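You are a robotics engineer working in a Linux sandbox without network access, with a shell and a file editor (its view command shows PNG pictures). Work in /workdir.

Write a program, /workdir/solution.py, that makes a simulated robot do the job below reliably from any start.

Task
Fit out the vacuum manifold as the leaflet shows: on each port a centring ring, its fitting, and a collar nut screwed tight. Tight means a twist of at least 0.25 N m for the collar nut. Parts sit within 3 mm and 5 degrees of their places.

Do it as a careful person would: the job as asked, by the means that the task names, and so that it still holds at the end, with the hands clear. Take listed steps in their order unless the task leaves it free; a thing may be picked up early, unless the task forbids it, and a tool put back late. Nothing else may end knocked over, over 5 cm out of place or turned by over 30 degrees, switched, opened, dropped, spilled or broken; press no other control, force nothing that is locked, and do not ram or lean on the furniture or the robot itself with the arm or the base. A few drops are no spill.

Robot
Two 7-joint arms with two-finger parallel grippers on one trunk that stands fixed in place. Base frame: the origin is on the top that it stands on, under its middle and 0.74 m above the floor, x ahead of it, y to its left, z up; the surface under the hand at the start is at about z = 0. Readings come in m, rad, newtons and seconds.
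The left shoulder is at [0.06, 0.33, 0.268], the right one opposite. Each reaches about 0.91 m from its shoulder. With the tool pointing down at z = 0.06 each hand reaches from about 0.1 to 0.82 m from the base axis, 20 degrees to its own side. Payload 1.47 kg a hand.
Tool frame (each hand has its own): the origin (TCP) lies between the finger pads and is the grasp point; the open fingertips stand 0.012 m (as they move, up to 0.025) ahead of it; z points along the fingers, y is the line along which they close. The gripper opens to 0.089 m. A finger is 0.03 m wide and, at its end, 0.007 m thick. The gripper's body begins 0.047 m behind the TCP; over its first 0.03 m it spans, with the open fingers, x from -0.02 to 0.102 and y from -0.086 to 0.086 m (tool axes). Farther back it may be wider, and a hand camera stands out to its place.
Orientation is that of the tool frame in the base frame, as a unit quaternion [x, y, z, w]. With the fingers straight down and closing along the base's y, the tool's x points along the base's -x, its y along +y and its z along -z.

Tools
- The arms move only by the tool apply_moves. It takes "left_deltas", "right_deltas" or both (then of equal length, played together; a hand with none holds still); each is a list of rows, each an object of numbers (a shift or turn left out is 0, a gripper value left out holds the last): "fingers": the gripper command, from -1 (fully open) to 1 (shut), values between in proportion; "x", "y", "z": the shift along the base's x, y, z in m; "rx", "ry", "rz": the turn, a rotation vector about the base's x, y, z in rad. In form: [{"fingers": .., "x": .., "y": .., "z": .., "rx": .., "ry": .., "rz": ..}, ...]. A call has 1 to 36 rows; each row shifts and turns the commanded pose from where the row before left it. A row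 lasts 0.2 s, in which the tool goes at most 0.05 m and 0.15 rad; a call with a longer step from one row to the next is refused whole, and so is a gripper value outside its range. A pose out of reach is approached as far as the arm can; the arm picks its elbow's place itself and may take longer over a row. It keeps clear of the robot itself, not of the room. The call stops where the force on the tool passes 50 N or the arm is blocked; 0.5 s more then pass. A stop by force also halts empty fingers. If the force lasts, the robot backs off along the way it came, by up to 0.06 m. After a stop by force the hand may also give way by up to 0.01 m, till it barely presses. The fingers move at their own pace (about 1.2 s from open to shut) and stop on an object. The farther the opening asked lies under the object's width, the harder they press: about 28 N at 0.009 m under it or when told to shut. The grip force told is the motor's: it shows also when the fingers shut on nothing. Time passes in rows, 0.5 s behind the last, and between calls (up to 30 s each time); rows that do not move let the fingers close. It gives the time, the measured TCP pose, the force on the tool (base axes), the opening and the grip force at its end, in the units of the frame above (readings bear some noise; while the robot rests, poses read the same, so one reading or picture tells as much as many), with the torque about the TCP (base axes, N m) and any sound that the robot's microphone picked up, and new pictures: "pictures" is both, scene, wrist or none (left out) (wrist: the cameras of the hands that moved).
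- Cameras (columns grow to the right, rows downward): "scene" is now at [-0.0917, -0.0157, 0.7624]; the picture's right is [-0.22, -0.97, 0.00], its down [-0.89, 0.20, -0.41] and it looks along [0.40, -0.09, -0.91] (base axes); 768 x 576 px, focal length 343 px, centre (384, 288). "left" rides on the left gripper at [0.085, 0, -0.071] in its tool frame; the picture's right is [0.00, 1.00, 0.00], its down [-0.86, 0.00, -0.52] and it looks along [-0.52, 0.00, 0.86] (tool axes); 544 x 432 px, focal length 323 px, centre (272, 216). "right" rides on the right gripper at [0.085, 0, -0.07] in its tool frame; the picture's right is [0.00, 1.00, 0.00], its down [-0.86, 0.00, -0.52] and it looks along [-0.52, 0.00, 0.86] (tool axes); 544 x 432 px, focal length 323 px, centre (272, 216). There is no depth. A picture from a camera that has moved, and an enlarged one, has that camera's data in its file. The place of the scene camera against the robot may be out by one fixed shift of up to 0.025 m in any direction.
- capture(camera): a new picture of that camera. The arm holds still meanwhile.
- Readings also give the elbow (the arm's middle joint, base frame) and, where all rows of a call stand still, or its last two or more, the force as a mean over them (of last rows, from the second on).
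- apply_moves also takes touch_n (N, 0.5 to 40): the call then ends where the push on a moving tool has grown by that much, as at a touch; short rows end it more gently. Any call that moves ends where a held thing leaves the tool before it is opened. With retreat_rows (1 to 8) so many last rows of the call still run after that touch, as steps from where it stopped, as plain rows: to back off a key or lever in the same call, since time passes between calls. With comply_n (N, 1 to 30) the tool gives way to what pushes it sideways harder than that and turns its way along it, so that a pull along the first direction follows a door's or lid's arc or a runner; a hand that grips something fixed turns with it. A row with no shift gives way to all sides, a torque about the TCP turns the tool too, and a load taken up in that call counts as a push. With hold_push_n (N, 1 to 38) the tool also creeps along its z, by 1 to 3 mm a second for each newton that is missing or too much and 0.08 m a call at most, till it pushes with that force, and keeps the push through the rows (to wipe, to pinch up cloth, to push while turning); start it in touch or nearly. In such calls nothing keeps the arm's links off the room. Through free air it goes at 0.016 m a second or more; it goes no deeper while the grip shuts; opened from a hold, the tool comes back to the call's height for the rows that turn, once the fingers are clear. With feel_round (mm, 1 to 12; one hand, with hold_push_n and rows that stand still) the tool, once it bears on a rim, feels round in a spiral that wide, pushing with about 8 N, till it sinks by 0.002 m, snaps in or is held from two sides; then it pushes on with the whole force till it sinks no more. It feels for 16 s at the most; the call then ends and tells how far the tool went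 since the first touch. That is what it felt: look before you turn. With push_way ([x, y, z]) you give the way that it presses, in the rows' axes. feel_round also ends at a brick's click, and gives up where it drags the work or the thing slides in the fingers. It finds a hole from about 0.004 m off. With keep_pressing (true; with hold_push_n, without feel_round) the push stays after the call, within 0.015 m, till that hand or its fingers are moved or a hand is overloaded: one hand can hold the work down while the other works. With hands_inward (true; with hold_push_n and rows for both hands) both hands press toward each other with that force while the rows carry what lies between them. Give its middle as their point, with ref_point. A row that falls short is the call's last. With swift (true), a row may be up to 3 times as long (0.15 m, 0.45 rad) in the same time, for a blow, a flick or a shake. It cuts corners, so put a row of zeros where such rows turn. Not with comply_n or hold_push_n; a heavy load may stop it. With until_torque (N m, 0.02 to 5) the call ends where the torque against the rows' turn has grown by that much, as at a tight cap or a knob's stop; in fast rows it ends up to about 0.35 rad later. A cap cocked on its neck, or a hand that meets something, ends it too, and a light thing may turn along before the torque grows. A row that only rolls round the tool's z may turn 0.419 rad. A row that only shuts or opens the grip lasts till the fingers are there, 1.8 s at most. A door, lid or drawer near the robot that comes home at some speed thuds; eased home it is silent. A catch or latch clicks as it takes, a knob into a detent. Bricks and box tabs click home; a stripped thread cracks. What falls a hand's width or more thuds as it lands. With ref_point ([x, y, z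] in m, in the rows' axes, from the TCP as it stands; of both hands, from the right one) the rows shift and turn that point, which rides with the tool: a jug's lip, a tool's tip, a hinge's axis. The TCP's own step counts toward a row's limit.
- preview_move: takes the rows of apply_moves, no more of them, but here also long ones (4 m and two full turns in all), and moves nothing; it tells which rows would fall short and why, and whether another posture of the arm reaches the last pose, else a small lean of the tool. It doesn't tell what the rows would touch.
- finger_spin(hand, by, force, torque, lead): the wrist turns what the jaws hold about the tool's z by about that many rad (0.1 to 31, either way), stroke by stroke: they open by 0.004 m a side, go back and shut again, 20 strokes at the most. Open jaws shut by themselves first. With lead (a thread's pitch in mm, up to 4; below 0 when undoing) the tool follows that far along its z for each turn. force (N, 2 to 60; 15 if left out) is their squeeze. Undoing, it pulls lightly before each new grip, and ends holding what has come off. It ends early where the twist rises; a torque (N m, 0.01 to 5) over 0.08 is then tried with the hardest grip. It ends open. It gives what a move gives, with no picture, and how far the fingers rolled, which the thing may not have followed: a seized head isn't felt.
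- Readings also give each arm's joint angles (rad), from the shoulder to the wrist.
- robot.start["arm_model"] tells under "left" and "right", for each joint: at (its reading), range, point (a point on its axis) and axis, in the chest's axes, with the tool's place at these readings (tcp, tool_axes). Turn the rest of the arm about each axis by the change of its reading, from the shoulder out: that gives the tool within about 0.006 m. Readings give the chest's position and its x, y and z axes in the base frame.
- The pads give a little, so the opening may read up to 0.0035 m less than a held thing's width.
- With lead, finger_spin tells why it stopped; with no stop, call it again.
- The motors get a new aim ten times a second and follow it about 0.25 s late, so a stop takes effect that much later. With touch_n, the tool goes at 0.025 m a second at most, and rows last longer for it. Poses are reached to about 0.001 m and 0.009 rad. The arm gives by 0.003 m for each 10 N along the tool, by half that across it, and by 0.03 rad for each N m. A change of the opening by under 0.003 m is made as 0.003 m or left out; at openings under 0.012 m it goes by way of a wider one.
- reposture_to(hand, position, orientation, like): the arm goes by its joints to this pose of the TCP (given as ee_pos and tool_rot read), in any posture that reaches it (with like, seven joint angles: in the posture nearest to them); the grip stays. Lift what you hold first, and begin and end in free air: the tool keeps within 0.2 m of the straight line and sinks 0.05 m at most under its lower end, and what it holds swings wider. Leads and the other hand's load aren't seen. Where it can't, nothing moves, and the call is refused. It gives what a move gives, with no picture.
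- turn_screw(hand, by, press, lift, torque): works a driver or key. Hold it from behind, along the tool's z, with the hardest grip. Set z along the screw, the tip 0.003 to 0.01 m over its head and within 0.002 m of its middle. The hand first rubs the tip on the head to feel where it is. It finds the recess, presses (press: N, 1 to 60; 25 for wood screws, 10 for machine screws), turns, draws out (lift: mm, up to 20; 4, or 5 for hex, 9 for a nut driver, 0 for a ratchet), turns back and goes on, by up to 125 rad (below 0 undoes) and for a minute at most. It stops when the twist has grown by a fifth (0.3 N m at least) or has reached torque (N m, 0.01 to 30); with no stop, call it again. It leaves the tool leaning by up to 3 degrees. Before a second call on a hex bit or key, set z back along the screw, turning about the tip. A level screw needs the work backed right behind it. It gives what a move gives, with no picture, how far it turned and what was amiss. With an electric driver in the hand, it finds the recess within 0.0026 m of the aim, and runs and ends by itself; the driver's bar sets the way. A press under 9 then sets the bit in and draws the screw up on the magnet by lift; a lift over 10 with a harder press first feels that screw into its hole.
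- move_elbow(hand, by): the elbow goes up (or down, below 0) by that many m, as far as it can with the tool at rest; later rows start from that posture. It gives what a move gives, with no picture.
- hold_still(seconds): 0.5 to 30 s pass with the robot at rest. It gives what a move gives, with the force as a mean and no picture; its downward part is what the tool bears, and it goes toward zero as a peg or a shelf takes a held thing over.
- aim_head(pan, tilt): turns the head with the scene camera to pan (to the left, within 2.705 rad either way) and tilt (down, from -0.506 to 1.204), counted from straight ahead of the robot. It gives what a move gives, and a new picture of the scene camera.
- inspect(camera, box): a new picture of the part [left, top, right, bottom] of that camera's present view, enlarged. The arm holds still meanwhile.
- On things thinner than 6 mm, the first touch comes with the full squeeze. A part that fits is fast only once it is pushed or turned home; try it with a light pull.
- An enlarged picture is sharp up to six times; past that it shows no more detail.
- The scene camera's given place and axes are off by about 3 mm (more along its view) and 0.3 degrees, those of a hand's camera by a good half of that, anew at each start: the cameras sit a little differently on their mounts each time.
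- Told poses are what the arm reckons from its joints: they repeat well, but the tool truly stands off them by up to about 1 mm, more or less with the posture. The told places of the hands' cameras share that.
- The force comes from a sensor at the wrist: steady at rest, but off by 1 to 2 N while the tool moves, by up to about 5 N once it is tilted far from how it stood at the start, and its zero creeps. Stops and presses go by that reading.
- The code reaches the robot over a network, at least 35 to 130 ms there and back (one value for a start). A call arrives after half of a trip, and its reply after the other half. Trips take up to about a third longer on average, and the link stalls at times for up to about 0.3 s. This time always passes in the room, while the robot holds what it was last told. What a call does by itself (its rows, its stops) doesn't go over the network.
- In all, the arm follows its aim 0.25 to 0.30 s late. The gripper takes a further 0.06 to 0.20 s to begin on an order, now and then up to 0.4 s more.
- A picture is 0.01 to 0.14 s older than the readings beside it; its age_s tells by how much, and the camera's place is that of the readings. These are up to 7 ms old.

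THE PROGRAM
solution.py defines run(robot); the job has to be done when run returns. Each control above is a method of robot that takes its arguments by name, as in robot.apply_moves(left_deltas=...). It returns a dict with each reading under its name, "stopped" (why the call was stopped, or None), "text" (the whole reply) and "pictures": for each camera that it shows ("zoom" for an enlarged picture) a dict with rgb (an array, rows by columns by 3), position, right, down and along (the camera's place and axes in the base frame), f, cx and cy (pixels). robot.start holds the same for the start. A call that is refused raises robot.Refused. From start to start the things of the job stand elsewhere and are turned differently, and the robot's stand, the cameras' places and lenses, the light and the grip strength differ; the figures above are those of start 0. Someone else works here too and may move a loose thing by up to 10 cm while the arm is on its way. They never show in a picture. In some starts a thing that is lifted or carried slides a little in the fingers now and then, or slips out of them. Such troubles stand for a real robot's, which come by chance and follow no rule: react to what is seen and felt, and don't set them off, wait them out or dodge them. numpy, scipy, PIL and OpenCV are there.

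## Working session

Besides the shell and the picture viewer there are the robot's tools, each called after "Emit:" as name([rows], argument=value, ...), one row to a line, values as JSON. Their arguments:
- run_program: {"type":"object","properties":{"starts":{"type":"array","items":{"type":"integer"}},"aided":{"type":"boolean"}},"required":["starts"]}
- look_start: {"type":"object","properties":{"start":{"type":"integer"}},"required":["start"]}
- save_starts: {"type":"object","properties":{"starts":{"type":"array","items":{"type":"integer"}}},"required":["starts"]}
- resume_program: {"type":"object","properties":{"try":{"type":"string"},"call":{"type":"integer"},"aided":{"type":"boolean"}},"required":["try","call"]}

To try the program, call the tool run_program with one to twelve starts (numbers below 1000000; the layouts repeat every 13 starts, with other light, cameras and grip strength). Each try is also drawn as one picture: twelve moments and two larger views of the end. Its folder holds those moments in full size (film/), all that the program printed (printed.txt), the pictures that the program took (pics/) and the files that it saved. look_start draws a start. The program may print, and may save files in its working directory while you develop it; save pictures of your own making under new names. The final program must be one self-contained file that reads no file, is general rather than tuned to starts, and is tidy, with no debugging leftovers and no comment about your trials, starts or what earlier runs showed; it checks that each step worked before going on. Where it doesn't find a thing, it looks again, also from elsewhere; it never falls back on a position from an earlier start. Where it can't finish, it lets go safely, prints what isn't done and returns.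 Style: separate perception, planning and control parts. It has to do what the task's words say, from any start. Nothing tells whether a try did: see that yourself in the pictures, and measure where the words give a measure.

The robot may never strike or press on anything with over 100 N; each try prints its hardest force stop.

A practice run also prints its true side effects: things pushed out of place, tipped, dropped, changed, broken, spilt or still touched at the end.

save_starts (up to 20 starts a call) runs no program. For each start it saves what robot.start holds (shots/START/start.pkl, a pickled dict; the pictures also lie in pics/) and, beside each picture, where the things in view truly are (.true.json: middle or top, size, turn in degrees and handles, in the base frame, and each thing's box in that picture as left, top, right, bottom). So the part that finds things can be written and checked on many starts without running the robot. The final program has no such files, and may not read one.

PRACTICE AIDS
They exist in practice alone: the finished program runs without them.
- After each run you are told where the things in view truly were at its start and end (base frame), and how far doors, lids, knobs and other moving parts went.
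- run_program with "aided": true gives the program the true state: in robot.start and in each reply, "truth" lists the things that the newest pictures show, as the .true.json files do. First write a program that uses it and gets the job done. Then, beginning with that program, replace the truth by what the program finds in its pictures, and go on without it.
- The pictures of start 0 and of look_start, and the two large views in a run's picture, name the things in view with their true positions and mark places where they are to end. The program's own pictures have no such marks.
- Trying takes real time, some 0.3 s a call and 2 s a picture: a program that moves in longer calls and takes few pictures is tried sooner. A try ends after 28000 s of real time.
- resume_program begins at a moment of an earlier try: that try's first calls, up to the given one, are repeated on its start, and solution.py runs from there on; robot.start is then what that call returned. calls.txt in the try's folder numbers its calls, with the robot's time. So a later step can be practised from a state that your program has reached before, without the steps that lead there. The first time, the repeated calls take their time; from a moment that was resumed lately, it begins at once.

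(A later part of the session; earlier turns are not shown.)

```bash
cd /workdir && cat src/p0_geometry.py src/p1_perception.py
```

```text
"""Fit out the vacuum manifold: a centring ring, a fitting and a tight collar nut on each port.

The file has five parts: geometry, perception, planning, control and the job itself.
Lengths are in metres and angles in radians, but part outlines are in millimetres.
"""
import copy
import itertools
from contextlib import suppress
from dataclasses import dataclass, field, replace
from functools import cached_property, lru_cache

import cv2
import numpy as np
from scipy import ndimage
from scipy.optimize import least_squares
from scipy.spatial.transform import Rotation

# ======================================================================================
# Geometry: poses, the parts and the gripper
# ======================================================================================

X, Y, Z = np.eye(3)


def turn(vector):
    return Rotation.from_rotvec(vector).as_matrix()


def rotation_vector(matrix):
    return Rotation.from_matrix(matrix).as_rotvec()


def norm(vectors):
    return np.linalg.norm(vectors, axis=-1)


def unit(vectors):
    return vectors / np.maximum(norm(vectors), 1e-12)[..., None]


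def wrap(angle):
    return (angle + np.pi) % (2 * np.pi) - np.pi


def heading(angle):
    return np.stack([np.cos(angle), np.sin(angle), np.zeros_like(angle)], -1)


def bearing(vector):
    return np.arctan2(vector[1], vector[0])


def level(vector):
    return vector * (1, 1, 0)


def angle_between(a, b):
    return np.arctan2(norm(np.cross(a, b)), a @ b)


def swing(a, b):
    """The shortest rotation that takes direction a to direction b."""
    axis = np.cross(a, b)
    return turn((unit(axis) if norm(axis) > 1e-9 else X) * angle_between(a, b))


def grid(*axes):
    return np.stack(np.meshgrid(*axes, indexing="ij"), -1).reshape(-1, len(axes))


def ramp(values, zero, one):
    return np.clip((values - zero) / (one - zero), 0, 1)


@dataclass(eq=False)
class Pose:
    p: np.ndarray
    R: np.ndarray = field(default_factory=lambda: np.eye(3))

    def __matmul__(self, other):
        if isinstance(other, Pose):
            return Pose(self.R @ other.p + self.p, self.R @ other.R)
        return other @ self.R.T + self.p

    def inverse(self):
        back = np.linalg.inv(self.R)
        return Pose(-back @ self.p, back)

    def shifted(self, by):
        return Pose(self.p + by, self.R)

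    def turned(self, matrix, about):
        return Pose(about + matrix @ (self.p - about), matrix @ self.R)

    @property
    def axis(self):
        return self.R[:, 2]


BENCH, BLACK, DARK, BRASS, BLUE, PALE, MIRROR = range(7)


class Shape:
    """A solid of revolution about z with its foot at z = 0.

    Each outline row holds a radius, a height, the finish of the face that runs on to the
    next row, and whether this corner shows as a line even where it is no silhouette.
    `cue` is the finish to search for. `grip` holds the gripped diameter, the height of the
    grip on the axis and how far the fingertips reach past that point.
    """

    def __init__(self, name, cue, grip, outline):
        self.name, self.cue = name, cue
        self.width, self.waist, self.overlap = grip[0] / 1000, Z * grip[1] / 1000, grip[2] / 1000
        rows = np.array(outline, float)
        self.corners = rows[:, :2] / 1000
        self.sides = np.roll(self.corners, -1, 0) - self.corners
        self.normals = unit(self.sides[:, ::-1] * (1, -1))
        self.finish, self.creased = rows[:, 2].astype(int), rows[:, 3] > 0
        self.radius, self.height = self.corners.max(0)
        self.middle = Z * self.height / 2
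        self.extent = np.hypot(self.radius, self.height / 2)
        spokes = heading(np.linspace(0, 2 * np.pi, 16, endpoint=False))
        outer = cv2.convexHull(self.corners.astype(np.float32))[:, 0]
        self.hull = np.concatenate([spokes * r + Z * z for r, z in outer if r > 0])

    def cast(self, eye, rays):
        """For each ray the multiple of it at which it meets the solid, and the face it meets."""
        (r, z), (dr, dz) = self.corners.T, self.sides.T
        dx, dy, up = rays.T[:, :, None]
        flat = dz == 0
        with np.errstate(all="ignore"):
            slope = dr / dz
            base = r + slope * (eye[2] - z)
            a = dx * dx + dy * dy - (slope * up) ** 2
            b = eye[0] * dx + eye[1] * dy - base * slope * up
            c = eye[0] ** 2 + eye[1] ** 2 - base ** 2
            t = np.where(flat, (z - eye[2]) / up, (-b - np.sign(dz) * np.sqrt(b * b - a * c)) / a)
            along = np.where(flat, (np.hypot(eye[0] + t * dx, eye[1] + t * dy) - r) / dr,
                             (eye[2] + t * up - z) / dz)
            t = np.where((along >= 0) & (along <= 1) & (t > 0), t, np.inf)
        return t.min(1), t.argmin(1)

    def lines(self, eye, spacing=0.0015):
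        """Points on the creases and silhouettes that show from `eye`, and their tangents."""
        points, tangents = [], []
        for k, (r, z) in enumerate(self.corners):
            spokes = heading(np.linspace(0, 2 * np.pi, int(2 * np.pi * r / spacing), endpoint=False))
            sight = np.c_[spokes @ eye - r, np.full(len(spokes), eye[2] - z)]
            shows = self.creased[k] | ((sight @ self.normals[k] > 0) != (sight @ self.normals[k - 1] > 0))
            points.append(spokes[shows] * r + Z * z)
            tangents.append(np.cross(Z, spokes[shows]))
            dr, dz = self.sides[k]
            grazing = (r + (eye[2] - z) * dr / dz) / (norm(eye[:2]) + 1e-9) if dz > 0.0025 else 1
            for side in (-1, 1) if abs(grazing) < 1 else ():
                spoke = heading(bearing(eye) + side * np.arccos(grazing))
                foot, edge = spoke * r + Z * z, spoke * dr + Z * dz
                count = int(norm(np.cross(edge, unit(eye - foot))) / spacing)
                points.append(foot + np.outer((np.arange(count) + 0.5) / max(count, 1), edge))
                tangents.append(np.tile(unit(edge), (count, 1)))
        points, tangents = np.concatenate(points), np.concatenate(tangents)
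        reach, _ = self.cast(eye, points - eye)
        seen = (1 - reach) * norm(points - eye) < 0.0005
        return points[seen], tangents[seen]


FLANGE = [(0, 5, MIRROR, 0), (13.8, 5, MIRROR, 0), (13.8, 0, MIRROR, 1), (17.3, 0, MIRROR, 0),
          (18, 0.7, MIRROR, 1), (18, 7.2, PALE, 1), (17.2, 8, PALE, 0), (11, 8, MIRROR, 0)]
RING = Shape("centring ring", BLACK, (36, 7, 3.5), [
    (9.9, 0, PALE, 1), (11.65, 0, MIRROR, 1), (12.6, 1, MIRROR, 0), (12.6, 4, BLACK, 0),
    (16.5, 4, BLACK, 0), (18, 5.5, BLACK, 0), (18, 8.5, BLACK, 0), (16.5, 10, BLACK, 0),
    (12.6, 10, MIRROR, 0), (12.6, 13, MIRROR, 0), (11.65, 14, PALE, 1), (9.9, 14, MIRROR, 1)])
PLUG = Shape("vent plug", DARK, (25.5, 33, 11), FLANGE + [
    (11, 14.2, BRASS, 0), (12, 14.2, BRASS, 1), (12, 28.7, BRASS, 1), (6, 28.7, BRASS, 0),
    (6, 34.4, DARK, 0), (12.7, 34.4, DARK, 0), (12.8, 45.1, DARK, 0), (12.1, 46.9, DARK, 0),
    (3.2, 47, BRASS, 1), (0, 47, MIRROR, 0)])
SENSOR = Shape("vacuum sensor", BLUE, (27, 33, 11), FLANGE + [
    (11, 14, BLUE, 0), (12.4, 14, BLUE, 0), (13.4, 15.2, BLUE, 0), (13.4, 25.7, PALE, 1),
    (13.4, 36.1, BLUE, 1), (13.4, 47.6, BLUE, 0), (11.9, 49.2, BLUE, 0), (5.9, 49.2, DARK, 1),
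    (5.9, 52, DARK, 0), (0, 52, MIRROR, 0)])
NOZZLE = Shape("hose nozzle", PALE, (16, 31, 11), FLANGE + [
    (11, 14, PALE, 0), (8.3, 14, MIRROR, 0), (8.2, 45.3, MIRROR, 0), (6.55, 48, PALE, 1),
    (5.05, 48, BLACK, 1), (0, 48, MIRROR, 0)])
NUT = Shape("collar nut", BRASS, (50, 13, 6), [
    (21, 0, BRASS, 1), (24.2, 0, BRASS, 1), (24.9, 0.9, BRASS, 0), (25, 25.2, BRASS, 0),
    (24.2, 26, BRASS, 1), (14.9, 26, BRASS, 1), (15, 23.7, BRASS, 0), (15.8, 23, BRASS, 0),
    (21, 23, BRASS, 0)])
PORT = Shape("port", BLACK, (40, 8, 0), [
    (0, 0, MIRROR, 0), (20, 0, MIRROR, 0), (20, 15, MIRROR, 0), (19, 16, PALE, 1),
    (13.8, 16, BLACK, 1), (13.8, 1, BLACK, 0), (0, 1, MIRROR, 0)])

FITTINGS = {"VENT": PLUG, "GAUGE": SENSOR, "HOSE": NOZZLE}
LOOSE_SHAPES = (RING, PLUG, SENSOR, NOZZLE, NUT)
PORTS = range(len(FITTINGS))
PORT_SPACING = 0.090
TUBE_HEIGHT = 0.038
PORT_TOP = 0.076
# The height of each part's foot over the bench when it is home.
SEAT = {PORT: PORT_TOP - PORT.height, RING: 0.072, PLUG: 0.082, SENSOR: 0.082, NOZZLE: 0.082,
        NUT: 0.067}
THREAD_PITCH = 0.002
THREAD_LENGTH = 0.006

FULL_OPENING = 0.089
FINGER_HALF_WIDTH = 0.015


def fingertip(opening):
    """How far the fingertips stand ahead of the TCP; they swing forward as they shut."""
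    return np.interp(opening, (0.022, 0.036, 0.049, 0.067, 0.089),
                     (0.025, 0.0241, 0.0228, 0.0194, 0.012))


def finger_boxes(opening):
    """Low and high corners, in the tool frame, of the boxes round the fingers and their links."""
    tip, inner, half = fingertip(opening), opening / 2, FINGER_HALF_WIDTH + 0.0005
    one_side = np.array([[(-half, inner, tip - 0.040), (half, inner + 0.007, tip)],
                         [(-0.009, inner, tip - 0.040), (0.009, inner + 0.013, tip - 0.008)],
                         [(-0.014, inner, tip - 0.056), (0.014, inner + 0.022, tip - 0.040)],
                         [(-0.014, inner, -0.085), (0.014, 0.053 + 0.75 * inner, tip - 0.056)]])
    return np.concatenate([one_side, one_side * (1, -1, 1)])


BODY_BOXES = np.array([[(-0.026, -0.052, -0.080), (0.026, 0.052, -0.047)],
                       [(-0.034, -0.052, -0.150), (0.034, 0.052, -0.080)],
                       [(-0.040, -0.045, -0.220), (0.040, 0.045, -0.150)],
                       [(-0.058, -0.022, -0.125), (-0.030, 0.022, -0.078)],
                       [(0.030, -0.006, -0.125), (0.075, 0.006, -0.085)],
                       [(0.070, -0.014, -0.100), (0.108, 0.014, -0.062)]])


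@dataclass(eq=False)
class Block:
    """A box with rounded upright edges; without length and width it is a cylinder."""
    pose: Pose
    height: float
    radius: float = 0.0
    half_sides: tuple = (0.0, 0.0)

    def distance(self, points):
        local = (points - self.pose.p) @ self.pose.R
        aside = norm(np.maximum(abs(local[..., :2]) - self.half_sides, 0)) - self.radius
        return np.maximum(aside, abs(local[..., 2] - self.height / 2) - self.height / 2)

    @property
    def middle(self):
        return self.pose @ (Z * self.height / 2)

    @property
    def hull(self):
        spokes = heading((np.arange(16) + 0.5) * np.pi / 8)
        foot = spokes * self.radius + np.sign(spokes) * (*self.half_sides, 0)
        return self.pose @ np.concatenate([foot, foot + Z * self.height])


# The camera post with its foot and bracket, and the bases of the arms.
ROBOT_STAND = [Block(Pose(np.array([0.0, 0.0, 0.0])), 0.09, radius=0.05),
               Block(Pose(np.array([-0.01, 0.0, 0.09])), 0.017, half_sides=(0.09, 0.026)),
               Block(Pose(np.array([-0.008, 0.0, 0.1])), 0.7, half_sides=(0.023, 0.015)),
               *(Block(Pose(np.array([0.06, y, 0.0])), 0.33, radius=0.063) for y in (0.33, -0.33))]
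# The room that the shoulders may take up as they turn.
SHOULDERS = [Block(Pose(np.array([0.06, y, 0.2])), 0.3, radius=0.13) for y in (0.33, -0.33)]
# ======================================================================================
# Perception: finding and measuring the round parts in the hand cameras' pictures
# ======================================================================================

FIXED = 1e-6  # the slack of a quantity that is taken as known


def log_colours(rgb):
    """Lightness, warmth and greenness; exposure and colour cast only add constants to them."""
    r, g, b = np.moveaxis(np.log(rgb + 4), -1, 0)
    return np.stack([(r + g + b) / 3, r - b, g - (r + b) / 2], -1)


def bench_colour(rgb):
    """The log colour of the blue-grey bench, or None if too little of it shows."""
    small = cv2.resize(rgb.astype(np.float32), None, fx=0.25, fy=0.25, interpolation=cv2.INTER_AREA)
    colours = log_colours(small).reshape(-1, 3)
    light, warm, green = colours.T
    bluish = colours[(warm > -0.65) & (warm < -0.04) & (abs(green - 0.03) < 0.08) & (light > 3.6)]
    if len(bluish) < 0.12 * len(colours):
        return None
    warmth = np.percentile(bluish[:, 1], 12)
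    for _ in range(4):
        alike = bluish[np.argsort(abs(bluish[:, 1] - warmth))[:len(colours) // 10]]
        warmth = np.median(alike[:, 1])
    return np.median(bluish[abs(bluish[:, 1] - warmth) < 0.1], 0)


@dataclass(eq=False)
class Camera:
    """A pinhole camera; the columns of its pose are right, down and along."""
    pose: Pose
    f: float
    centre: np.ndarray
    size: tuple

    def depth(self, points):
        return (points - self.pose.p) @ self.pose.axis

    def project(self, points):
        local = (points - self.pose.p) @ self.pose.R
        return self.centre + self.f * local[..., :2] / np.maximum(local[..., 2:], 1e-3)

    def rays(self, pixels):
        flat = (pixels - self.centre) / self.f
        return flat @ self.pose.R[:, :2].T + self.pose.axis

    def at_height(self, pixels, z):
        rays = self.rays(pixels)
        return self.pose.p + rays * (z - self.pose.p[2]) / np.minimum(rays[..., 2:], -1e-3)

    def cover(self, solids, margin=0):
        """The mask of the pixels that convex solids, each given by its points, take up."""
        mask = np.zeros(self.size, np.uint8)
        for points in solids:
            if self.depth(points).min() > 0.005:
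                outline = cv2.convexHull(np.round(self.project(points)).astype(np.int32))
                cv2.fillConvexPoly(mask, outline, 1)
        return cv2.dilate(mask, np.ones((2 * margin + 1,) * 2, np.uint8)) > 0

    def past_fingers(self, tool, opening):
        """The mask of the pixels that the fingers leave free."""
        boxes = [tool @ grid(*box.T) for box in finger_boxes(opening)]
        return ~self.cover(boxes, int(0.008 * self.f))


def look_up(image, pixels):
    """The image's values at these pixels, zero outside of it."""
    column, row = np.moveaxis(np.round(pixels).astype(int), -1, 0)
    inside = (row >= 0) & (row < image.shape[0]) & (column >= 0) & (column < image.shape[1])
    return image[row * inside, column * inside] * inside


class View:
    """One picture, with the finishes and the edges that show in it."""

    def __init__(self, rgb, camera, bench, open_pixels):
        self.rgb, self.camera, self.bench = rgb.astype(np.float32), camera, bench
        self.open = open_pixels

    def without(self, solids):
        """The same picture with the pixels of these solids left out."""
        view = copy.copy(self)
        view.open = self.open & ~self.camera.cover(solids, int(0.006 * self.camera.f))
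        return view

    def shows(self, points):
        return look_up(self.open, self.camera.project(points))

    @cached_property
    def colours(self):
        return np.moveaxis(log_colours(cv2.GaussianBlur(self.rgb, (0, 0), 0.8)) - self.bench, -1, 0)

    @cached_property
    def finishes(self):
        """For each finish, how well each pixel agrees with it, from 0 to 1."""
        light, warm, green = self.colours
< truncated lines 360-626 >
....p, swing(Z, unit(pose.axis))), support=support)

    moved = Part(shape, load.pose, support=0.0)
    for pitch, slide in sorted(grid(np.arange(-3, 4) * 0.15, (0, 0.005, 0.01)), key=lambda way: norm(way / (30, 1))):
        guess = load.pose.turned(turn(Y * pitch), load.pose @ shape.waist).shifted(Z * slide)
        moved = max(moved, fitted(guess, (0.004, 0.003, 0.002, 0.002, 0.1, FIXED)), key=lambda part: part.support)
        if moved.support > 0.8:
            break
    if abs(moved.middle[2] - load.middle[2]) > 0.0018 or angle_between(moved.pose.axis, load.pose.axis) > 0.035:
        return moved
    start = load.pose.shifted(level(moved.middle - load.middle))
    return fitted(start, (0.004, 0.003, FIXED, FIXED, FIXED, FIXED))


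def lettering(word, width, height):
    """The word in dark capitals of this size on a pale ground."""
    sheet = np.zeros((120, 480), np.uint8)
    cv2.putText(sheet, word, (10, 100), cv2.FONT_HERSHEY_SIMPLEX, 3, 255, 10)
    left, top, wide, high = cv2.boundingRect(sheet)
    ink = cv2.resize(sheet[top:top + high, left:left + wide], (width, height), interpolation=cv2.INTER_AREA)
    return cv2.GaussianBlur(255 - np.pad(ink, 3).astype(np.float32), (0, 0), 1)


class Manifold:
    """The manifold, with its origin under the middle port and y along the row of ports."""

    def __init__(self, pose):
        self.pose = pose
        self.stacks = [[PORT] for _ in FITTINGS]
        self.label_scores = np.zeros((len(FITTINGS), len(FITTINGS)))

    @classmethod
    def among(cls, ports):
        """The manifold, if three of the things that look like ports stand in a row as its ports do."""
        places = sorted((level(port.middle) for port in ports), key=lambda place: -place[1])
        for first, middle, last in itertools.permutations(places, 3):
            if abs(norm(first - last) - 2 * PORT_SPACING) < 0.01 and norm(first + last - 2 * middle) < 0.015:
                return cls(Pose((first + last) / 2, turn(Z * (bearing(first - last) - np.pi / 2))))
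        return None

    def layers(self, port):
        """All that belongs on this port, from the bottom up."""
        return [PORT, RING, FITTINGS[self.names[port]], NUT]

    def missing(self):
        """The ports and shapes of the parts that are not yet home, in the leaflet's order."""
        return [(port, self.layers(port)[layer]) for layer in (1, 2, 3)
                for port, stack in enumerate(self.stacks) if layer >= len(stack)]

    def home(self, port, shape):
        """The part as it sits on this port when it is home."""
        return Part(shape, Pose(self.pose @ np.array([0, (1 - port) * PORT_SPACING, SEAT[shape]])))

    def stack(self, port):
        return [self.home(port, shape) for shape in self.stacks[port]]

    def body(self):
        """Blocks for the plate, the labels and saddles on it, the tube and its end flanges."""
        plate = [Block(self.pose, height, half_sides=(half, 0.131)) for height, half in ((0.009, 0.036), (0.015, 0.031), (0.03, 0.025))]
        tube = [Block(self.pose @ Pose(np.array([0, start, TUBE_HEIGHT]), swing(Z, Y)), length, radius)
                for start, length, radius in ((-0.131, 0.01, 0.028), (-0.121, 0.242, 0.02), (0.121, 0.01, 0.028))]
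        return plate + tube

    def towers(self, finished=False):
        """Blocks round the ports and all that stands or is to stand on them, which is slim above the nuts."""
        blocks = []
        for port in PORTS:
            stack = self.layers(port) if finished else self.stacks[port]
            foot = Pose(level(self.home(port, PORT).middle) + Z * TUBE_HEIGHT)
            top, radius = max(SEAT[shape] + shape.height for shape in stack), max(shape.radius for shape in stack)
            blocks += [Block(foot, min(top, SEAT[NUT] + NUT.height) - TUBE_HEIGHT, radius),
                       Block(foot, top - TUBE_HEIGHT, SENSOR.width / 2)]
        return blocks

    def port_under(self, part):
        """The port on which the part lies, if any."""
        for port in PORTS:
            if part.middle[2] > PORT_TOP and norm(level(part.middle - self.home(port, PORT).middle)) < 0.025:
                return port
        return None

    def past_fitting(self, view, port):
        """The view without the body of this port's fitting, which hides some of its nut."""
        fitting = self.home(port, self.layers(port)[2])
        return view.without([fitting.pose @ (fitting.shape.hull * (0.75, 0.75, 0.8) + Z * 0.011)])

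    def match(self, view, port, shape):
        """What the view shows of such a part, upright on this port."""
        return best_match(view, shape, [self.home(port, shape).pose])

    def uppermost(self, view, port):
        """The part that lies on top on this port, however it lies; for the glare there, its edges count most."""
        matches = []
        for shape in self.layers(port)[:len(self.stacks[port]) + 1]:
            home = self.home(port, shape)
            perched = [home.pose.turned(swing(Z, axis), home.middle).shifted(Z * 0.005) for axis in (Z, *leaning(0.2, 6))]
            for poses in ([home.pose], perched):
                matches.append(best_match(self.past_fitting(view, port) if shape is NUT else view, shape, poses,
                                          refine=match_freely))
        return max(matches, key=lambda part: part.support + 0.2 * part.likeness - 0.3 * part.tilt)

    def read_labels(self, view):
        """Rate each name against each of the sloping labels on the camera's side."""
        side = np.sign((self.pose.inverse() @ view.camera.pose.p)[0])
        down, right = np.array([0.75 * side, 0, -0.66]), side * Y
        rows, columns = np.arange(-0.016, 0.016, 0.0005), np.arange(-0.03, 0.03, 0.0005)
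        for port, scores in enumerate(self.label_scores):
            points = grid(rows, columns) @ [down, right] + (0.03 * side, (1 - port) * PORT_SPACING, 0.014)
            pixels = view.camera.project(self.pose @ points).reshape(len(rows), -1, 2)
            label = cv2.remap(view.rgb.mean(2), pixels.astype(np.float32), None, cv2.INTER_CUBIC)
            for k, word in enumerate(FITTINGS):
                for width, height in itertools.product(range(80, 94, 2), (16, 19, 22)):
                    fit = cv2.matchTemplate(label, lettering(word, width, height), cv2.TM_CCOEFF_NORMED)
                    scores[k] = max(scores[k], fit.max())

    @property
    def names(self):
        """The ports' names by their labels, or None while these are not legible."""
        order = max(itertools.permutations(PORTS), key=lambda order: self.label_scores[PORTS, order].sum())
        return [list(FITTINGS)[k] for k in order] if self.label_scores[PORTS, order].mean() > 0.55 else None


class Eye:
    """A hand camera: makes views of its pictures and learns how it truly sits on its mount."""

    MOUNT_SLACK = np.array([0.0015, 0.0015, 0.002, 0.003, 0.003, 0.003])

    def __init__(self):
        self.correction = Pose(np.zeros(3))
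        self.calibrated = False
        self.benches = dict.fromkeys(("lit", "shaded"), np.array([4.5, -0.3, 0.03]))

    def view(self, picture, tool, opening, enlarged=False):
        axes = Rotation.from_matrix(np.c_[picture["right"], picture["down"], picture["along"]])
        camera = Camera(Pose(np.array(picture["position"]), axes.as_matrix()) @ self.correction, picture["f"],
                        np.array([picture["cx"], picture["cy"]]) - 0.5, picture["rgb"].shape[:2])
        light = "lit" if camera.pose.p[2] > 0.2 else "shaded"
        if not enlarged and (bench := bench_colour(picture["rgb"])) is not None:
            self.benches[light] = bench
        return View(picture["rgb"], camera, self.benches[light], camera.past_fingers(tool, opening))

    def calibrate(self, sightings, frame):
        """Fit the mount to sightings, each a camera pose, a landmark and where that seemed to be.

        The landmarks are given in a level frame that is roughly known; gives it as it then is.
        """
        told = [pose @ self.correction.inverse() for pose, _, _ in sightings]
        sights = [pose.inverse() @ seen for pose, _, seen in sightings]
        marks = np.array([mark for _, mark, _ in sightings])

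        def mount_and_frame(x):
            slip = x[:6] * self.MOUNT_SLACK
            return Pose(slip[:3], turn(slip[3:])), frame @ Pose(level(x[6:]) / 1000, turn(Z * x[6:] / 100))

        def misfit(x):
            correction, placed = mount_and_frame(x)
            eyes = np.array([pose @ correction.p for pose in told])
            rays = np.array([pose @ correction @ sight for pose, sight in zip(told, sights)]) - eyes
            points = eyes + rays * ((marks - eyes) / rays[:, 2:])[:, 2:]
            return np.r_[(points - placed @ marks)[:, :2].ravel() / 0.0004, x[:6]]

        self.correction, placed = mount_and_frame(least_squares(misfit, np.zeros(9), loss="soft_l1", f_scale=2).x)
        self.calibrated = True
        return placed


class BenchMap:
    """For each cell of the bench, how tall an unknown thing there could be and how well it was searched."""

    CELL, STEP, TALLEST = 0.01, 0.02, 0.29
    CORNER, SIZE = np.array([-0.3, -1.2, 0.0]), (130, 240)

    def __init__(self):
        self.cells = (self.CORNER + self.CELL * grid(*map(np.arange, self.SIZE), [0])).reshape(*self.SIZE, 3)
        self.ceiling = np.full(self.SIZE, self.TALLEST)
        self.unsearched = np.ones(self.SIZE)
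        for block in ROBOT_STAND:
            self.ceiling[block.distance(self.cells + Z * block.pose.p[2]) < 0.02] = 0
        self.distances = self.distance_field()

    def distance_field(self):
        """For each cell, level by level, the distance from the space that was never seen to be free."""
        levels = np.arange(self.CELL / 2, self.TALLEST + 0.04, self.CELL)
        unseen = ndimage.grey_opening(self.ceiling, 2)[..., None] - self.STEP > levels
        return self.CELL * (ndimage.distance_transform_edt(~unseen) - ndimage.distance_transform_edt(unseen) + unseen - 0.5)

    def clearance(self, points):
        """How near the points come to unseen space; below zero, how deep they reach into it."""
        indices = (points - self.CORNER) / self.CELL - Z / 2
        return ndimage.map_coordinates(self.distances, indices.T, order=1, mode="nearest").min()

    def carve(self, view, known):
        """Lower the ceiling to every line of sight that reaches the bare bench."""
        bare = ndimage.binary_erosion(view.bare_bench(known), iterations=2)
        for height in np.arange(0, self.TALLEST, self.STEP):
            if height < view.camera.pose.p[2] - 0.08:
                free = look_up(bare, view.camera.project(self.cells + Z * height))
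                self.ceiling[free] = np.minimum(self.ceiling[free], height)
        self.distances = self.distance_field()
        searched = self.in_sight(view.camera, view.open, self.cells)
        empty = look_up(bare, view.camera.project(self.cells))
        self.unsearched[searched] *= np.where(empty, 0.05, 0.5)[searched]

    @staticmethod
    def in_sight(camera, open_pixels, cells):
        """Whether a part on each cell would show whole, and large enough to be known."""
        return (look_up(open_pixels, camera.project(cells)) & look_up(open_pixels, camera.project(cells + Z * 0.05))
                & (norm(cells - camera.pose.p) < min(0.56, 1.6 * camera.pose.p[2])))


class Scene:
    """All that is known of the bench: the manifold, the loose parts and the free room.

    `astray` holds, for each shape of which a part went missing, where that was last known to be.
    """

    def __init__(self):
        self.manifold, self.ports, self.loose, self.map, self.astray = None, [], [], BenchMap(), {}

    def parts(self, shape):
        return [part for part in self.loose if part.shape is shape]

    def blocks(self):
        """The known things on the bench."""
        fixed = self.manifold.body() + self.manifold.towers() if self.manifold else []
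        return fixed + [part.block for part in self.loose]

    def forget(self, part):
        self.loose = [known for known in self.loose if known is not part]

    def lose(self, part):
        """Note that the part may now lie anywhere, and any way up."""
        self.forget(part)
        self.map.unsearched[:] = 1
        self.astray[part.shape] = part.middle

    def attitudes(self, shape):
        return [resting(shape, Z)] + (fallen_poses(shape) if shape in self.astray else [])

    def observe(self, view, magnify):
        """Bring all up to date from a view; `magnify` gives an enlarged view of some points."""
        if not self.manifold:
            self.ports = distinct(self.ports + find_parts(view, PORT, [Pose(Z * SEAT[PORT])]))
            self.manifold = Manifold.among(self.ports)
        bench = view.without([block.hull for block in self.manifold.towers()] if self.manifold else [])
        for part in [part for part in self.loose if self.has_gone(bench, part)]:
            self.lose(part)
        for part in distinct(part for shape in LOOSE_SHAPES for part in find_parts(bench, shape, self.attitudes(shape))):
            if bench.shows(part.hull).mean() > 0.7:
                self.note(part, magnify)
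        self.map.carve(view, [block.hull for block in self.blocks()])

    def hides(self, part, eye):
        """Whether other things stand between the eye and the part."""
        sights = np.linspace(eye, part.hull, 25)
        others = [block for block in self.blocks() + ROBOT_STAND if block.pose is not part.pose]
        return np.any([block.distance(sights) < 0 for block in others], (0, 1)).mean() > 0.15

    def has_gone(self, view, part):
        eye = view.camera.pose.p
        if not view.shows(part.hull).all() or norm(part.middle - eye) > 0.3 or self.hides(part, eye):
            return False
        return Template(view.camera, part.shape, part.pose, False).likeness(view, np.zeros((1, 3)))[0] < 0.15

    def note(self, part, magnify):
        """Move a known part to where it now shows, or take up a new one after a closer look."""
        for known in self.parts(part.shape):
            if norm(known.middle - part.middle) < 0.01 and angle_between(known.pose.axis, part.pose.axis) < 0.3:
                known.pose = known.pose.shifted(level(part.middle - known.middle))
                return
        view = magnify(part.hull)
        blob = view.camera.project(Template(view.camera, part.shape, part.pose, False).anchor)
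        upright = best_match(view, part.shape, [resting(part.shape, Z)], blob)
        part = best_match(view, part.shape, [part.pose, *self.attitudes(part.shape)], blob)
        if part.tilt < 0.1:
            part = upright
        rivals = [known for known in self.loose if norm(known.middle - part.middle) < 0.03]
        if part.merit > max([CERTAIN] + [rival.merit for rival in rivals if rival.shape is not part.shape]):
            self.loose = [known for known in self.loose if known not in rivals] + [part]
```

```bash
cd /workdir && sed -n 95,370p src/p1_perception.py
```

```text
    def finishes(self):
        """For each finish, how well each pixel agrees with it, from 0 to 1."""
        light, warm, green = self.colours
        brass = ramp(warm, 0.42, 0.62) * ramp(green, 0.01, 0.08)
        blue = ramp(warm, -0.2, -0.42)
        plain = (1 - brass) * (1 - blue) * ramp(abs(green), 0.25, 0.15)
        black = ramp(light - np.clip(warm, 0, 0.3), -0.55, -0.85) * plain
        dark = np.maximum(black, ramp(light, 0.0, -0.2) * ramp(warm, 0.14, 0.24) * plain)
        pale = ramp(light + 2 * np.clip(warm, -0.1, 0.3), 0.3, 0.6) * plain
        bench = ramp(abs(warm), 0.24, 0.12) * ramp(abs(green), 0.14, 0.07)
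        return {BENCH: bench, BLACK: black, DARK: dark, BRASS: brass, BLUE: blue, PALE: pale}

    @cached_property
    def slopes(self):
        fine = log_colours(cv2.GaussianBlur(self.rgb, (0, 0), 0.7) + 40)
        coarse = log_colours(cv2.GaussianBlur(self.rgb, (0, 0), 1.1) + 40)
        channels = np.dstack([fine[..., 0], 0.6 * coarse[..., 1]])
        return np.dstack([cv2.Sobel(channels, cv2.CV_32F, *way, scale=1 / 8) for way in ((1, 0), (0, 1))])

    def contrast(self, pixels, normals):
        """The edge strength at pixels[i, j] across normals[i]."""
        slopes = cv2.remap(self.slopes, pixels.astype(np.float32), None, cv2.INTER_CUBIC)
        return norm(slopes[..., :2] * normals[:, None, :1] + slopes[..., 2:] * normals[:, None, 1:])

    def nearest_edges(self, pixels, normals, reach):
        """How far along each normal the likeliest edge lies; NaN where there is none in reach."""
        offsets = np.arange(-np.ceil(reach) - 1, np.ceil(reach) + 1.1, 0.5)
        profile = self.contrast(pixels[:, None] + offsets[:, None] * normals[:, None], normals)
        before, here, after = profile[:, :-2], profile[:, 1:-1], profile[:, 2:]
        peaks = (here > before) & (here >= after) & (here > 0.018)
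        merit = peaks * np.sqrt(here) * np.exp(-(offsets[1:-1] / reach) ** 2)
        best = np.arange(len(pixels)), merit.argmax(1)
        bend = np.minimum(before[best] - 2 * here[best] + after[best], -1e-9)
        found = offsets[1:-1][best[1]] + 0.25 * (before[best] - after[best]) / bend
        return np.where(peaks[best], found, np.nan)

    def bare_bench(self, known):
        """The mask of the pixels that show the bench, its tape, or only the known solids on it."""
        light, warm, green = self.colours
        mat = (abs(warm - 0.2) < 0.2) & (green > 0.12) & (green < 0.35) & (light > -0.8)
        top = ((self.finishes[BENCH] > 0.5) & (light > -1.0) & (light < 0.45)) | mat
        top = ndimage.median_filter(top.astype(np.uint8), 5) > 0
        labels, _ = ndimage.label(ndimage.binary_opening(top, iterations=2))
        top = (np.bincount(labels.ravel())[labels] > 1500) & (labels > 0)
        tape = ndimage.binary_dilation(self.finishes[BRASS] > 0.3) & ndimage.binary_dilation(top, iterations=12)
        bare = (top | tape | self.camera.cover(known, 5)).astype(np.uint8)
        return (cv2.morphologyEx(bare, cv2.MORPH_CLOSE, np.ones((7, 7), np.uint8)) > 0) & self.open


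@dataclass(eq=False)
class Part:
    """A part as seen: `likeness` rates its colours and `support` its edges, each from 0 to 1."""
    shape: Shape
    pose: Pose
    likeness: float = 1.0
    support: float = 1.0

    @property
    def middle(self):
        return self.pose @ self.shape.middle

    @property
    def hull(self):
        return self.pose @ self.shape.hull

    @property
    def block(self):
        return Block(self.pose, self.shape.height, self.shape.radius)

    @property
    def tilt(self):
        return angle_between(self.pose.axis, Z)

    @property
    def merit(self):
        return self.likeness + self.support


class Template:
    """The finishes that a shape in some pose would show to a camera, as points in space."""

    def __init__(self, camera, shape, pose, on_bench, cells=28):
        middle, back = pose @ shape.middle, pose.inverse()
        across = swing(Z, middle - camera.pose.p)[:, :2]
        steps = np.linspace(-1.25, 1.25, cells) * shape.extent
        rays = middle + grid(steps, steps) @ across.T - camera.pose.p
        reach, face = shape.cast(back @ camera.pose.p, rays @ back.R.T)
        hit = np.isfinite(reach)
        points = camera.pose.p + rays * np.where(hit, reach, 1)[:, None]
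        finish = np.where(hit, shape.finish[face], MIRROR)
        if pose.axis[2] < 0.8:  # on a fallen part, bare metal is pale where it mirrors the ceiling
            normals = (unit(level(back @ points)) * shape.normals[face, :1] + Z * shape.normals[face, 1:]) @ pose.R.T
            upward = unit(rays - 2 * normals * np.sum(rays * normals, 1, keepdims=True))[:, 2]
            finish = np.where(hit & (finish >= PALE), np.where(upward > 0.4, PALE, MIRROR), finish)
        if on_bench:
            gap = ndimage.distance_transform_edt(~hit.reshape(cells, cells)).ravel()
            finish[(gap > 1) & (gap < 3.5)] = BENCH
        self.groups = {f: points[finish == f] for f in range(MIRROR) if np.sum(finish == f) > 2}
        self.anchor = self.groups.get(shape.cue, points[hit]).mean(0)

    def likeness(self, view, shifts):
        """How well the picture agrees with the template at each of these shifts."""
        total = weights = 0
        for finish, points in self.groups.items():
            pixels = view.camera.project(points + shifts[:, None])
            seen = look_up(view.open, pixels)
            agreement = np.where(seen, look_up(view.finishes[finish], pixels), 0.45).mean(1)
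            weight = min(len(points), 60) ** 0.5
            total, weights = total + weight * np.log(agreement + 0.05), weights + weight
        return np.exp(total / weights) - 0.05


def traced(view, shape, pose):
    """The shape's lines as the view should show them: points, their pixels and pixel normals."""
    points, tangents = shape.lines(pose.inverse() @ view.camera.pose.p)
    pixels = view.camera.project(pose @ points)
    along = unit(view.camera.project(pose @ (points + 1e-4 * tangents)) - pixels)
    seen = look_up(view.open, pixels)
    return (pose @ points)[seen], pixels[seen], along[seen, ::-1] * (1, -1), seen.mean()


def fit_edges(view, shape, pose, slack, axes=np.eye(3), search=0.003, squash=FIXED):
    """Move the pose until the shape's lines lie on the picture's edges.

    `slack` tells how far the pose may be off along and about the columns of `axes`, and the
    lines are first sought within `search` along the two loosest of them. `squash` is the share
    by which the shape may give along the second column.
    Gives the pose and the share of the lines that found an edge.
    """
    camera, slack = view.camera, np.array([*slack, squash])
    points, pixels, normals, share = traced(view, shape, pose)
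    if share < 0.35:
        return pose, 0.0
    scale = camera.f / camera.depth(pose @ shape.middle)
    steps = np.linspace(-search, search, 2 * int(np.clip(search * scale, 3, 14)) + 1)
    shifts = np.zeros((len(steps) ** 2, 3))
    shifts[:, np.argsort(-slack[:3], kind="stable")[:2]] = grid(steps, steps)
    every = len(points) // 120 + 1
    strength = view.contrast(camera.project(points[::every, None] + shifts @ axes.T), normals[::every])
    merit = np.sqrt(strength).mean(0) * (1 - 0.04 * norm(shifts / slack[:3]) ** 2)
    change = np.r_[shifts[merit.argmax()], 0, 0, 0, 0]
    pose = pose.shifted(axes @ change[:3])
    for reach in np.maximum(np.array([1.5, 1.2, 0.9, 0.7, 0.5, 0.5]) * 1e-3 * scale, 1.2):
        points, pixels, normals, share = traced(view, shape, pose)
        if share < 0.35:
            return pose, 0.0
        misses = np.nan_to_num(view.nearest_edges(pixels, normals, reach), nan=1e3)
        middle, across = pose @ shape.middle, np.outer(axes[:, 1], axes[:, 1])
        motions = [*axes.T, *(np.cross(axis, points - middle) for axis in axes.T), (points - middle) @ across]
        slopes = np.stack([np.sum((camera.project(points + 1e-5 * motion) - pixels) * normals, 1)
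                           for motion in motions], 1) / 1e-5
        weights = 0.3 / (1 + (misses / (0.7 * reach)) ** 2) ** 2
        step = np.linalg.solve((slopes.T * weights) @ slopes + np.diag(slack ** -2),
                               (slopes.T * weights) @ misses - change / slack ** 2)
        change += step
        pose = pose.turned(turn(axes @ step[3:6]) + step[6] * across, middle).shifted(axes @ step[:3])
    return pose, float(np.mean(abs(misses - slopes @ step) < max(0.7, 0.0004 * scale)))


def resting(shape, axis):
    """The shape with its axis this way and its middle over the origin, touching the bench."""
    pose = Pose(np.zeros(3), swing(Z, axis))
    return pose.shifted(-level(pose @ shape.middle) - Z * (pose @ shape.hull)[:, 2].min())


def leaning(angle, count):
    """So many directions all round that lean by this angle from straight up."""
    return np.sin(angle) * heading(np.arange(count) * 2 * np.pi / count) + np.cos(angle) * Z


@lru_cache
def fallen_poses(shape):
    """The ways in which a part can come to rest on the bench, apart from upright."""
    if shape is RING:
        return [resting(shape, axis) for axis in (*leaning(np.pi / 2, 16)[:8], *leaning(0.5, 6))]
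    lying = min(np.arange(np.pi / 2, 1.9, 0.02), key=lambda angle: (resting(shape, leaning(angle, 1)[0]) @ shape.middle)[2])
    return [resting(shape, axis) for axis in (-Z, *leaning(lying, 16), *leaning(0.5, 6))]


def blobs(view, finish, height, limit=18):
    """Pixels at the middles of part-sized patches of a finish; first those with the bench all round."""
    camera, cell = view.camera, 0.003
    span, size = 1.5 * (camera.pose.p[2] - height), (0.016 if finish == BRASS else 0.011) / cell
    steps = np.arange(-span, span, cell)
    pixels = camera.project(level(camera.pose.p) + grid(steps, steps, [height])).reshape(len(steps), -1, 2)

    def from_above(image, blur):
        return cv2.GaussianBlur(look_up(image * view.open, pixels).astype(np.float32), (0, 0), blur)

    response = from_above(view.finishes[finish], size) - 0.8 * from_above(view.finishes[finish], 2.2 * size)
    bench = from_above(view.finishes[BENCH] * (1 - view.finishes[PALE]), 2.2 * size)
    peaks = (response == ndimage.maximum_filter(response, 7)) & (response > 0.13 - 0.1 * bench)
    return pixels[peaks][np.argsort(-(response * bench)[peaks])[:limit]]


def match_colours(view, shape, pose, blob=None, steps=(0.003, 0.001)):
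    """Slide the pose level, from the blob's pixel if one is given, to where the colours fit best."""
    camera, shift = view.camera, np.zeros(3)
    if blob is not None:
        middle = pose @ shape.middle
        pose = pose.shifted(camera.at_height(blob, middle[2]) - middle)
    template = Template(camera, shape, pose, on_bench=np.min(pose @ shape.hull @ Z) < 0.001)
    if blob is not None:
        shift = camera.at_height(blob, template.anchor[2]) - template.anchor
    for step in steps:
        shifts = shift + grid(*[step * np.arange(-3, 4)] * 2, [0])
        likeness = template.likeness(view, shifts) - norm(shifts - shift)
        shift = shifts[likeness.argmax()]
        if likeness.max() < 0.35:
            break
    return Part(shape, pose.shifted(shift), float(likeness.max()), 0.0)


def match_resting(view, part):
    """The part fitted to the edges, with its lowest point kept as high as it is. Upright ones stay so."""
    shape, standing = part.shape, abs(part.pose.axis[2]) > 0.9999
    pose, support = fit_edges(view, shape, part.pose, (0.01, 0.01, 0.001, *[0.005 if standing else 0.2] * 3))
    rest = resting(shape, (part.pose if standing else pose).axis).shifted(Z * part.hull[:, 2].min())
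    middle = view.camera.at_height(view.camera.project(pose @ shape.middle), (rest @ shape.middle)[2])
    return Part(shape, rest.shifted(level(middle)), part.likeness, support)


def match_freely(view, part):
    """The part fitted to the edges, with its height and its tilt measured too."""
    pose, support = fit_edges(view, part.shape, part.pose, (0.01, 0.01, 0.005, 0.2, 0.2, 0.2))
    return Part(part.shape, pose, part.likeness, support)


def best_match(view, shape, poses, blob=None, refine=match_resting):
    """The best part that shows near one of these poses, or at the blob in such an attitude."""
    def best_of(parts):
        refined = [refine(view, part) if part.likeness > (0.25 if blob is None else 0.45) else part for part in parts]
        return max(refined, key=lambda part: part.merit)

    likeliest = sorted((match_colours(view, shape, pose, blob) for pose in poses), key=lambda part: -part.likeness)
    best = best_of([match_colours(view, shape, poses[0], blob, steps=[0.0005]), *likeliest[:6]])
    if best.support and abs(best.pose.axis[2]) < 0.8:
        turned = [best.pose.turned(turn(Z * yaw), best.middle) for yaw in (*np.arange(-3, 4) * 0.08, np.pi)]
        best = best_of([match_colours(view, shape, pose) for pose in turned])
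    return best


PLAUSIBLE, CERTAIN = 1.0, 1.5  # merits of a part in a whole picture and in an enlarged one


def find_parts(view, shape, poses):
    """All that looks like a part of this shape, in the attitude and at the height of one of the poses."""
    matches = [best_match(view, shape, poses, blob) for blob in blobs(view, shape.cue, (poses[0] @ shape.middle)[2])]
    return distinct(part for part in matches if part.merit > PLAUSIBLE)


def distinct(parts):
    """The best of each bunch of parts that claim the same room."""
    kept = []
    for part in sorted(parts, key=lambda part: -part.merit):
        if all(norm(part.middle - other.middle) > 0.03 for other in kept):
            kept.append(part)
    return kept


def find_held(view, tool, load, opening):
    """The load, in the tool frame, after any sliding or swinging between the fingers."""
    shape = load.shape
    roundness, squash = (opening / RING.width, 0.02) if shape is RING else (1, FIXED)
    hand = tool @ Pose(np.zeros(3), np.diag([1, roundness, 1]))

    def fitted(pose, slack):
        pose, support = fit_edges(view, shape, hand @ pose, slack, tool.R, 0.004, squash)
        pose = tool.inverse() @ pose
        return Part(shape, Pose(pose.p, swing(Z, unit(pose.axis))), support=support)

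    moved = Part(shape, load.pose, support=0.0)
    for pitch, slide in sorted(grid(np.arange(-3, 4) * 0.15, (0, 0.005, 0.01)), key=lambda way: norm(way / (30, 1))):
        guess = load.pose.turned(turn(Y * pitch), load.pose @ shape.waist).shifted(Z * slide)
        moved = max(moved, fitted(guess, (0.004, 0.003, 0.002, 0.002, 0.1, FIXED)), key=lambda part: part.support)
        if moved.support > 0.8:
```

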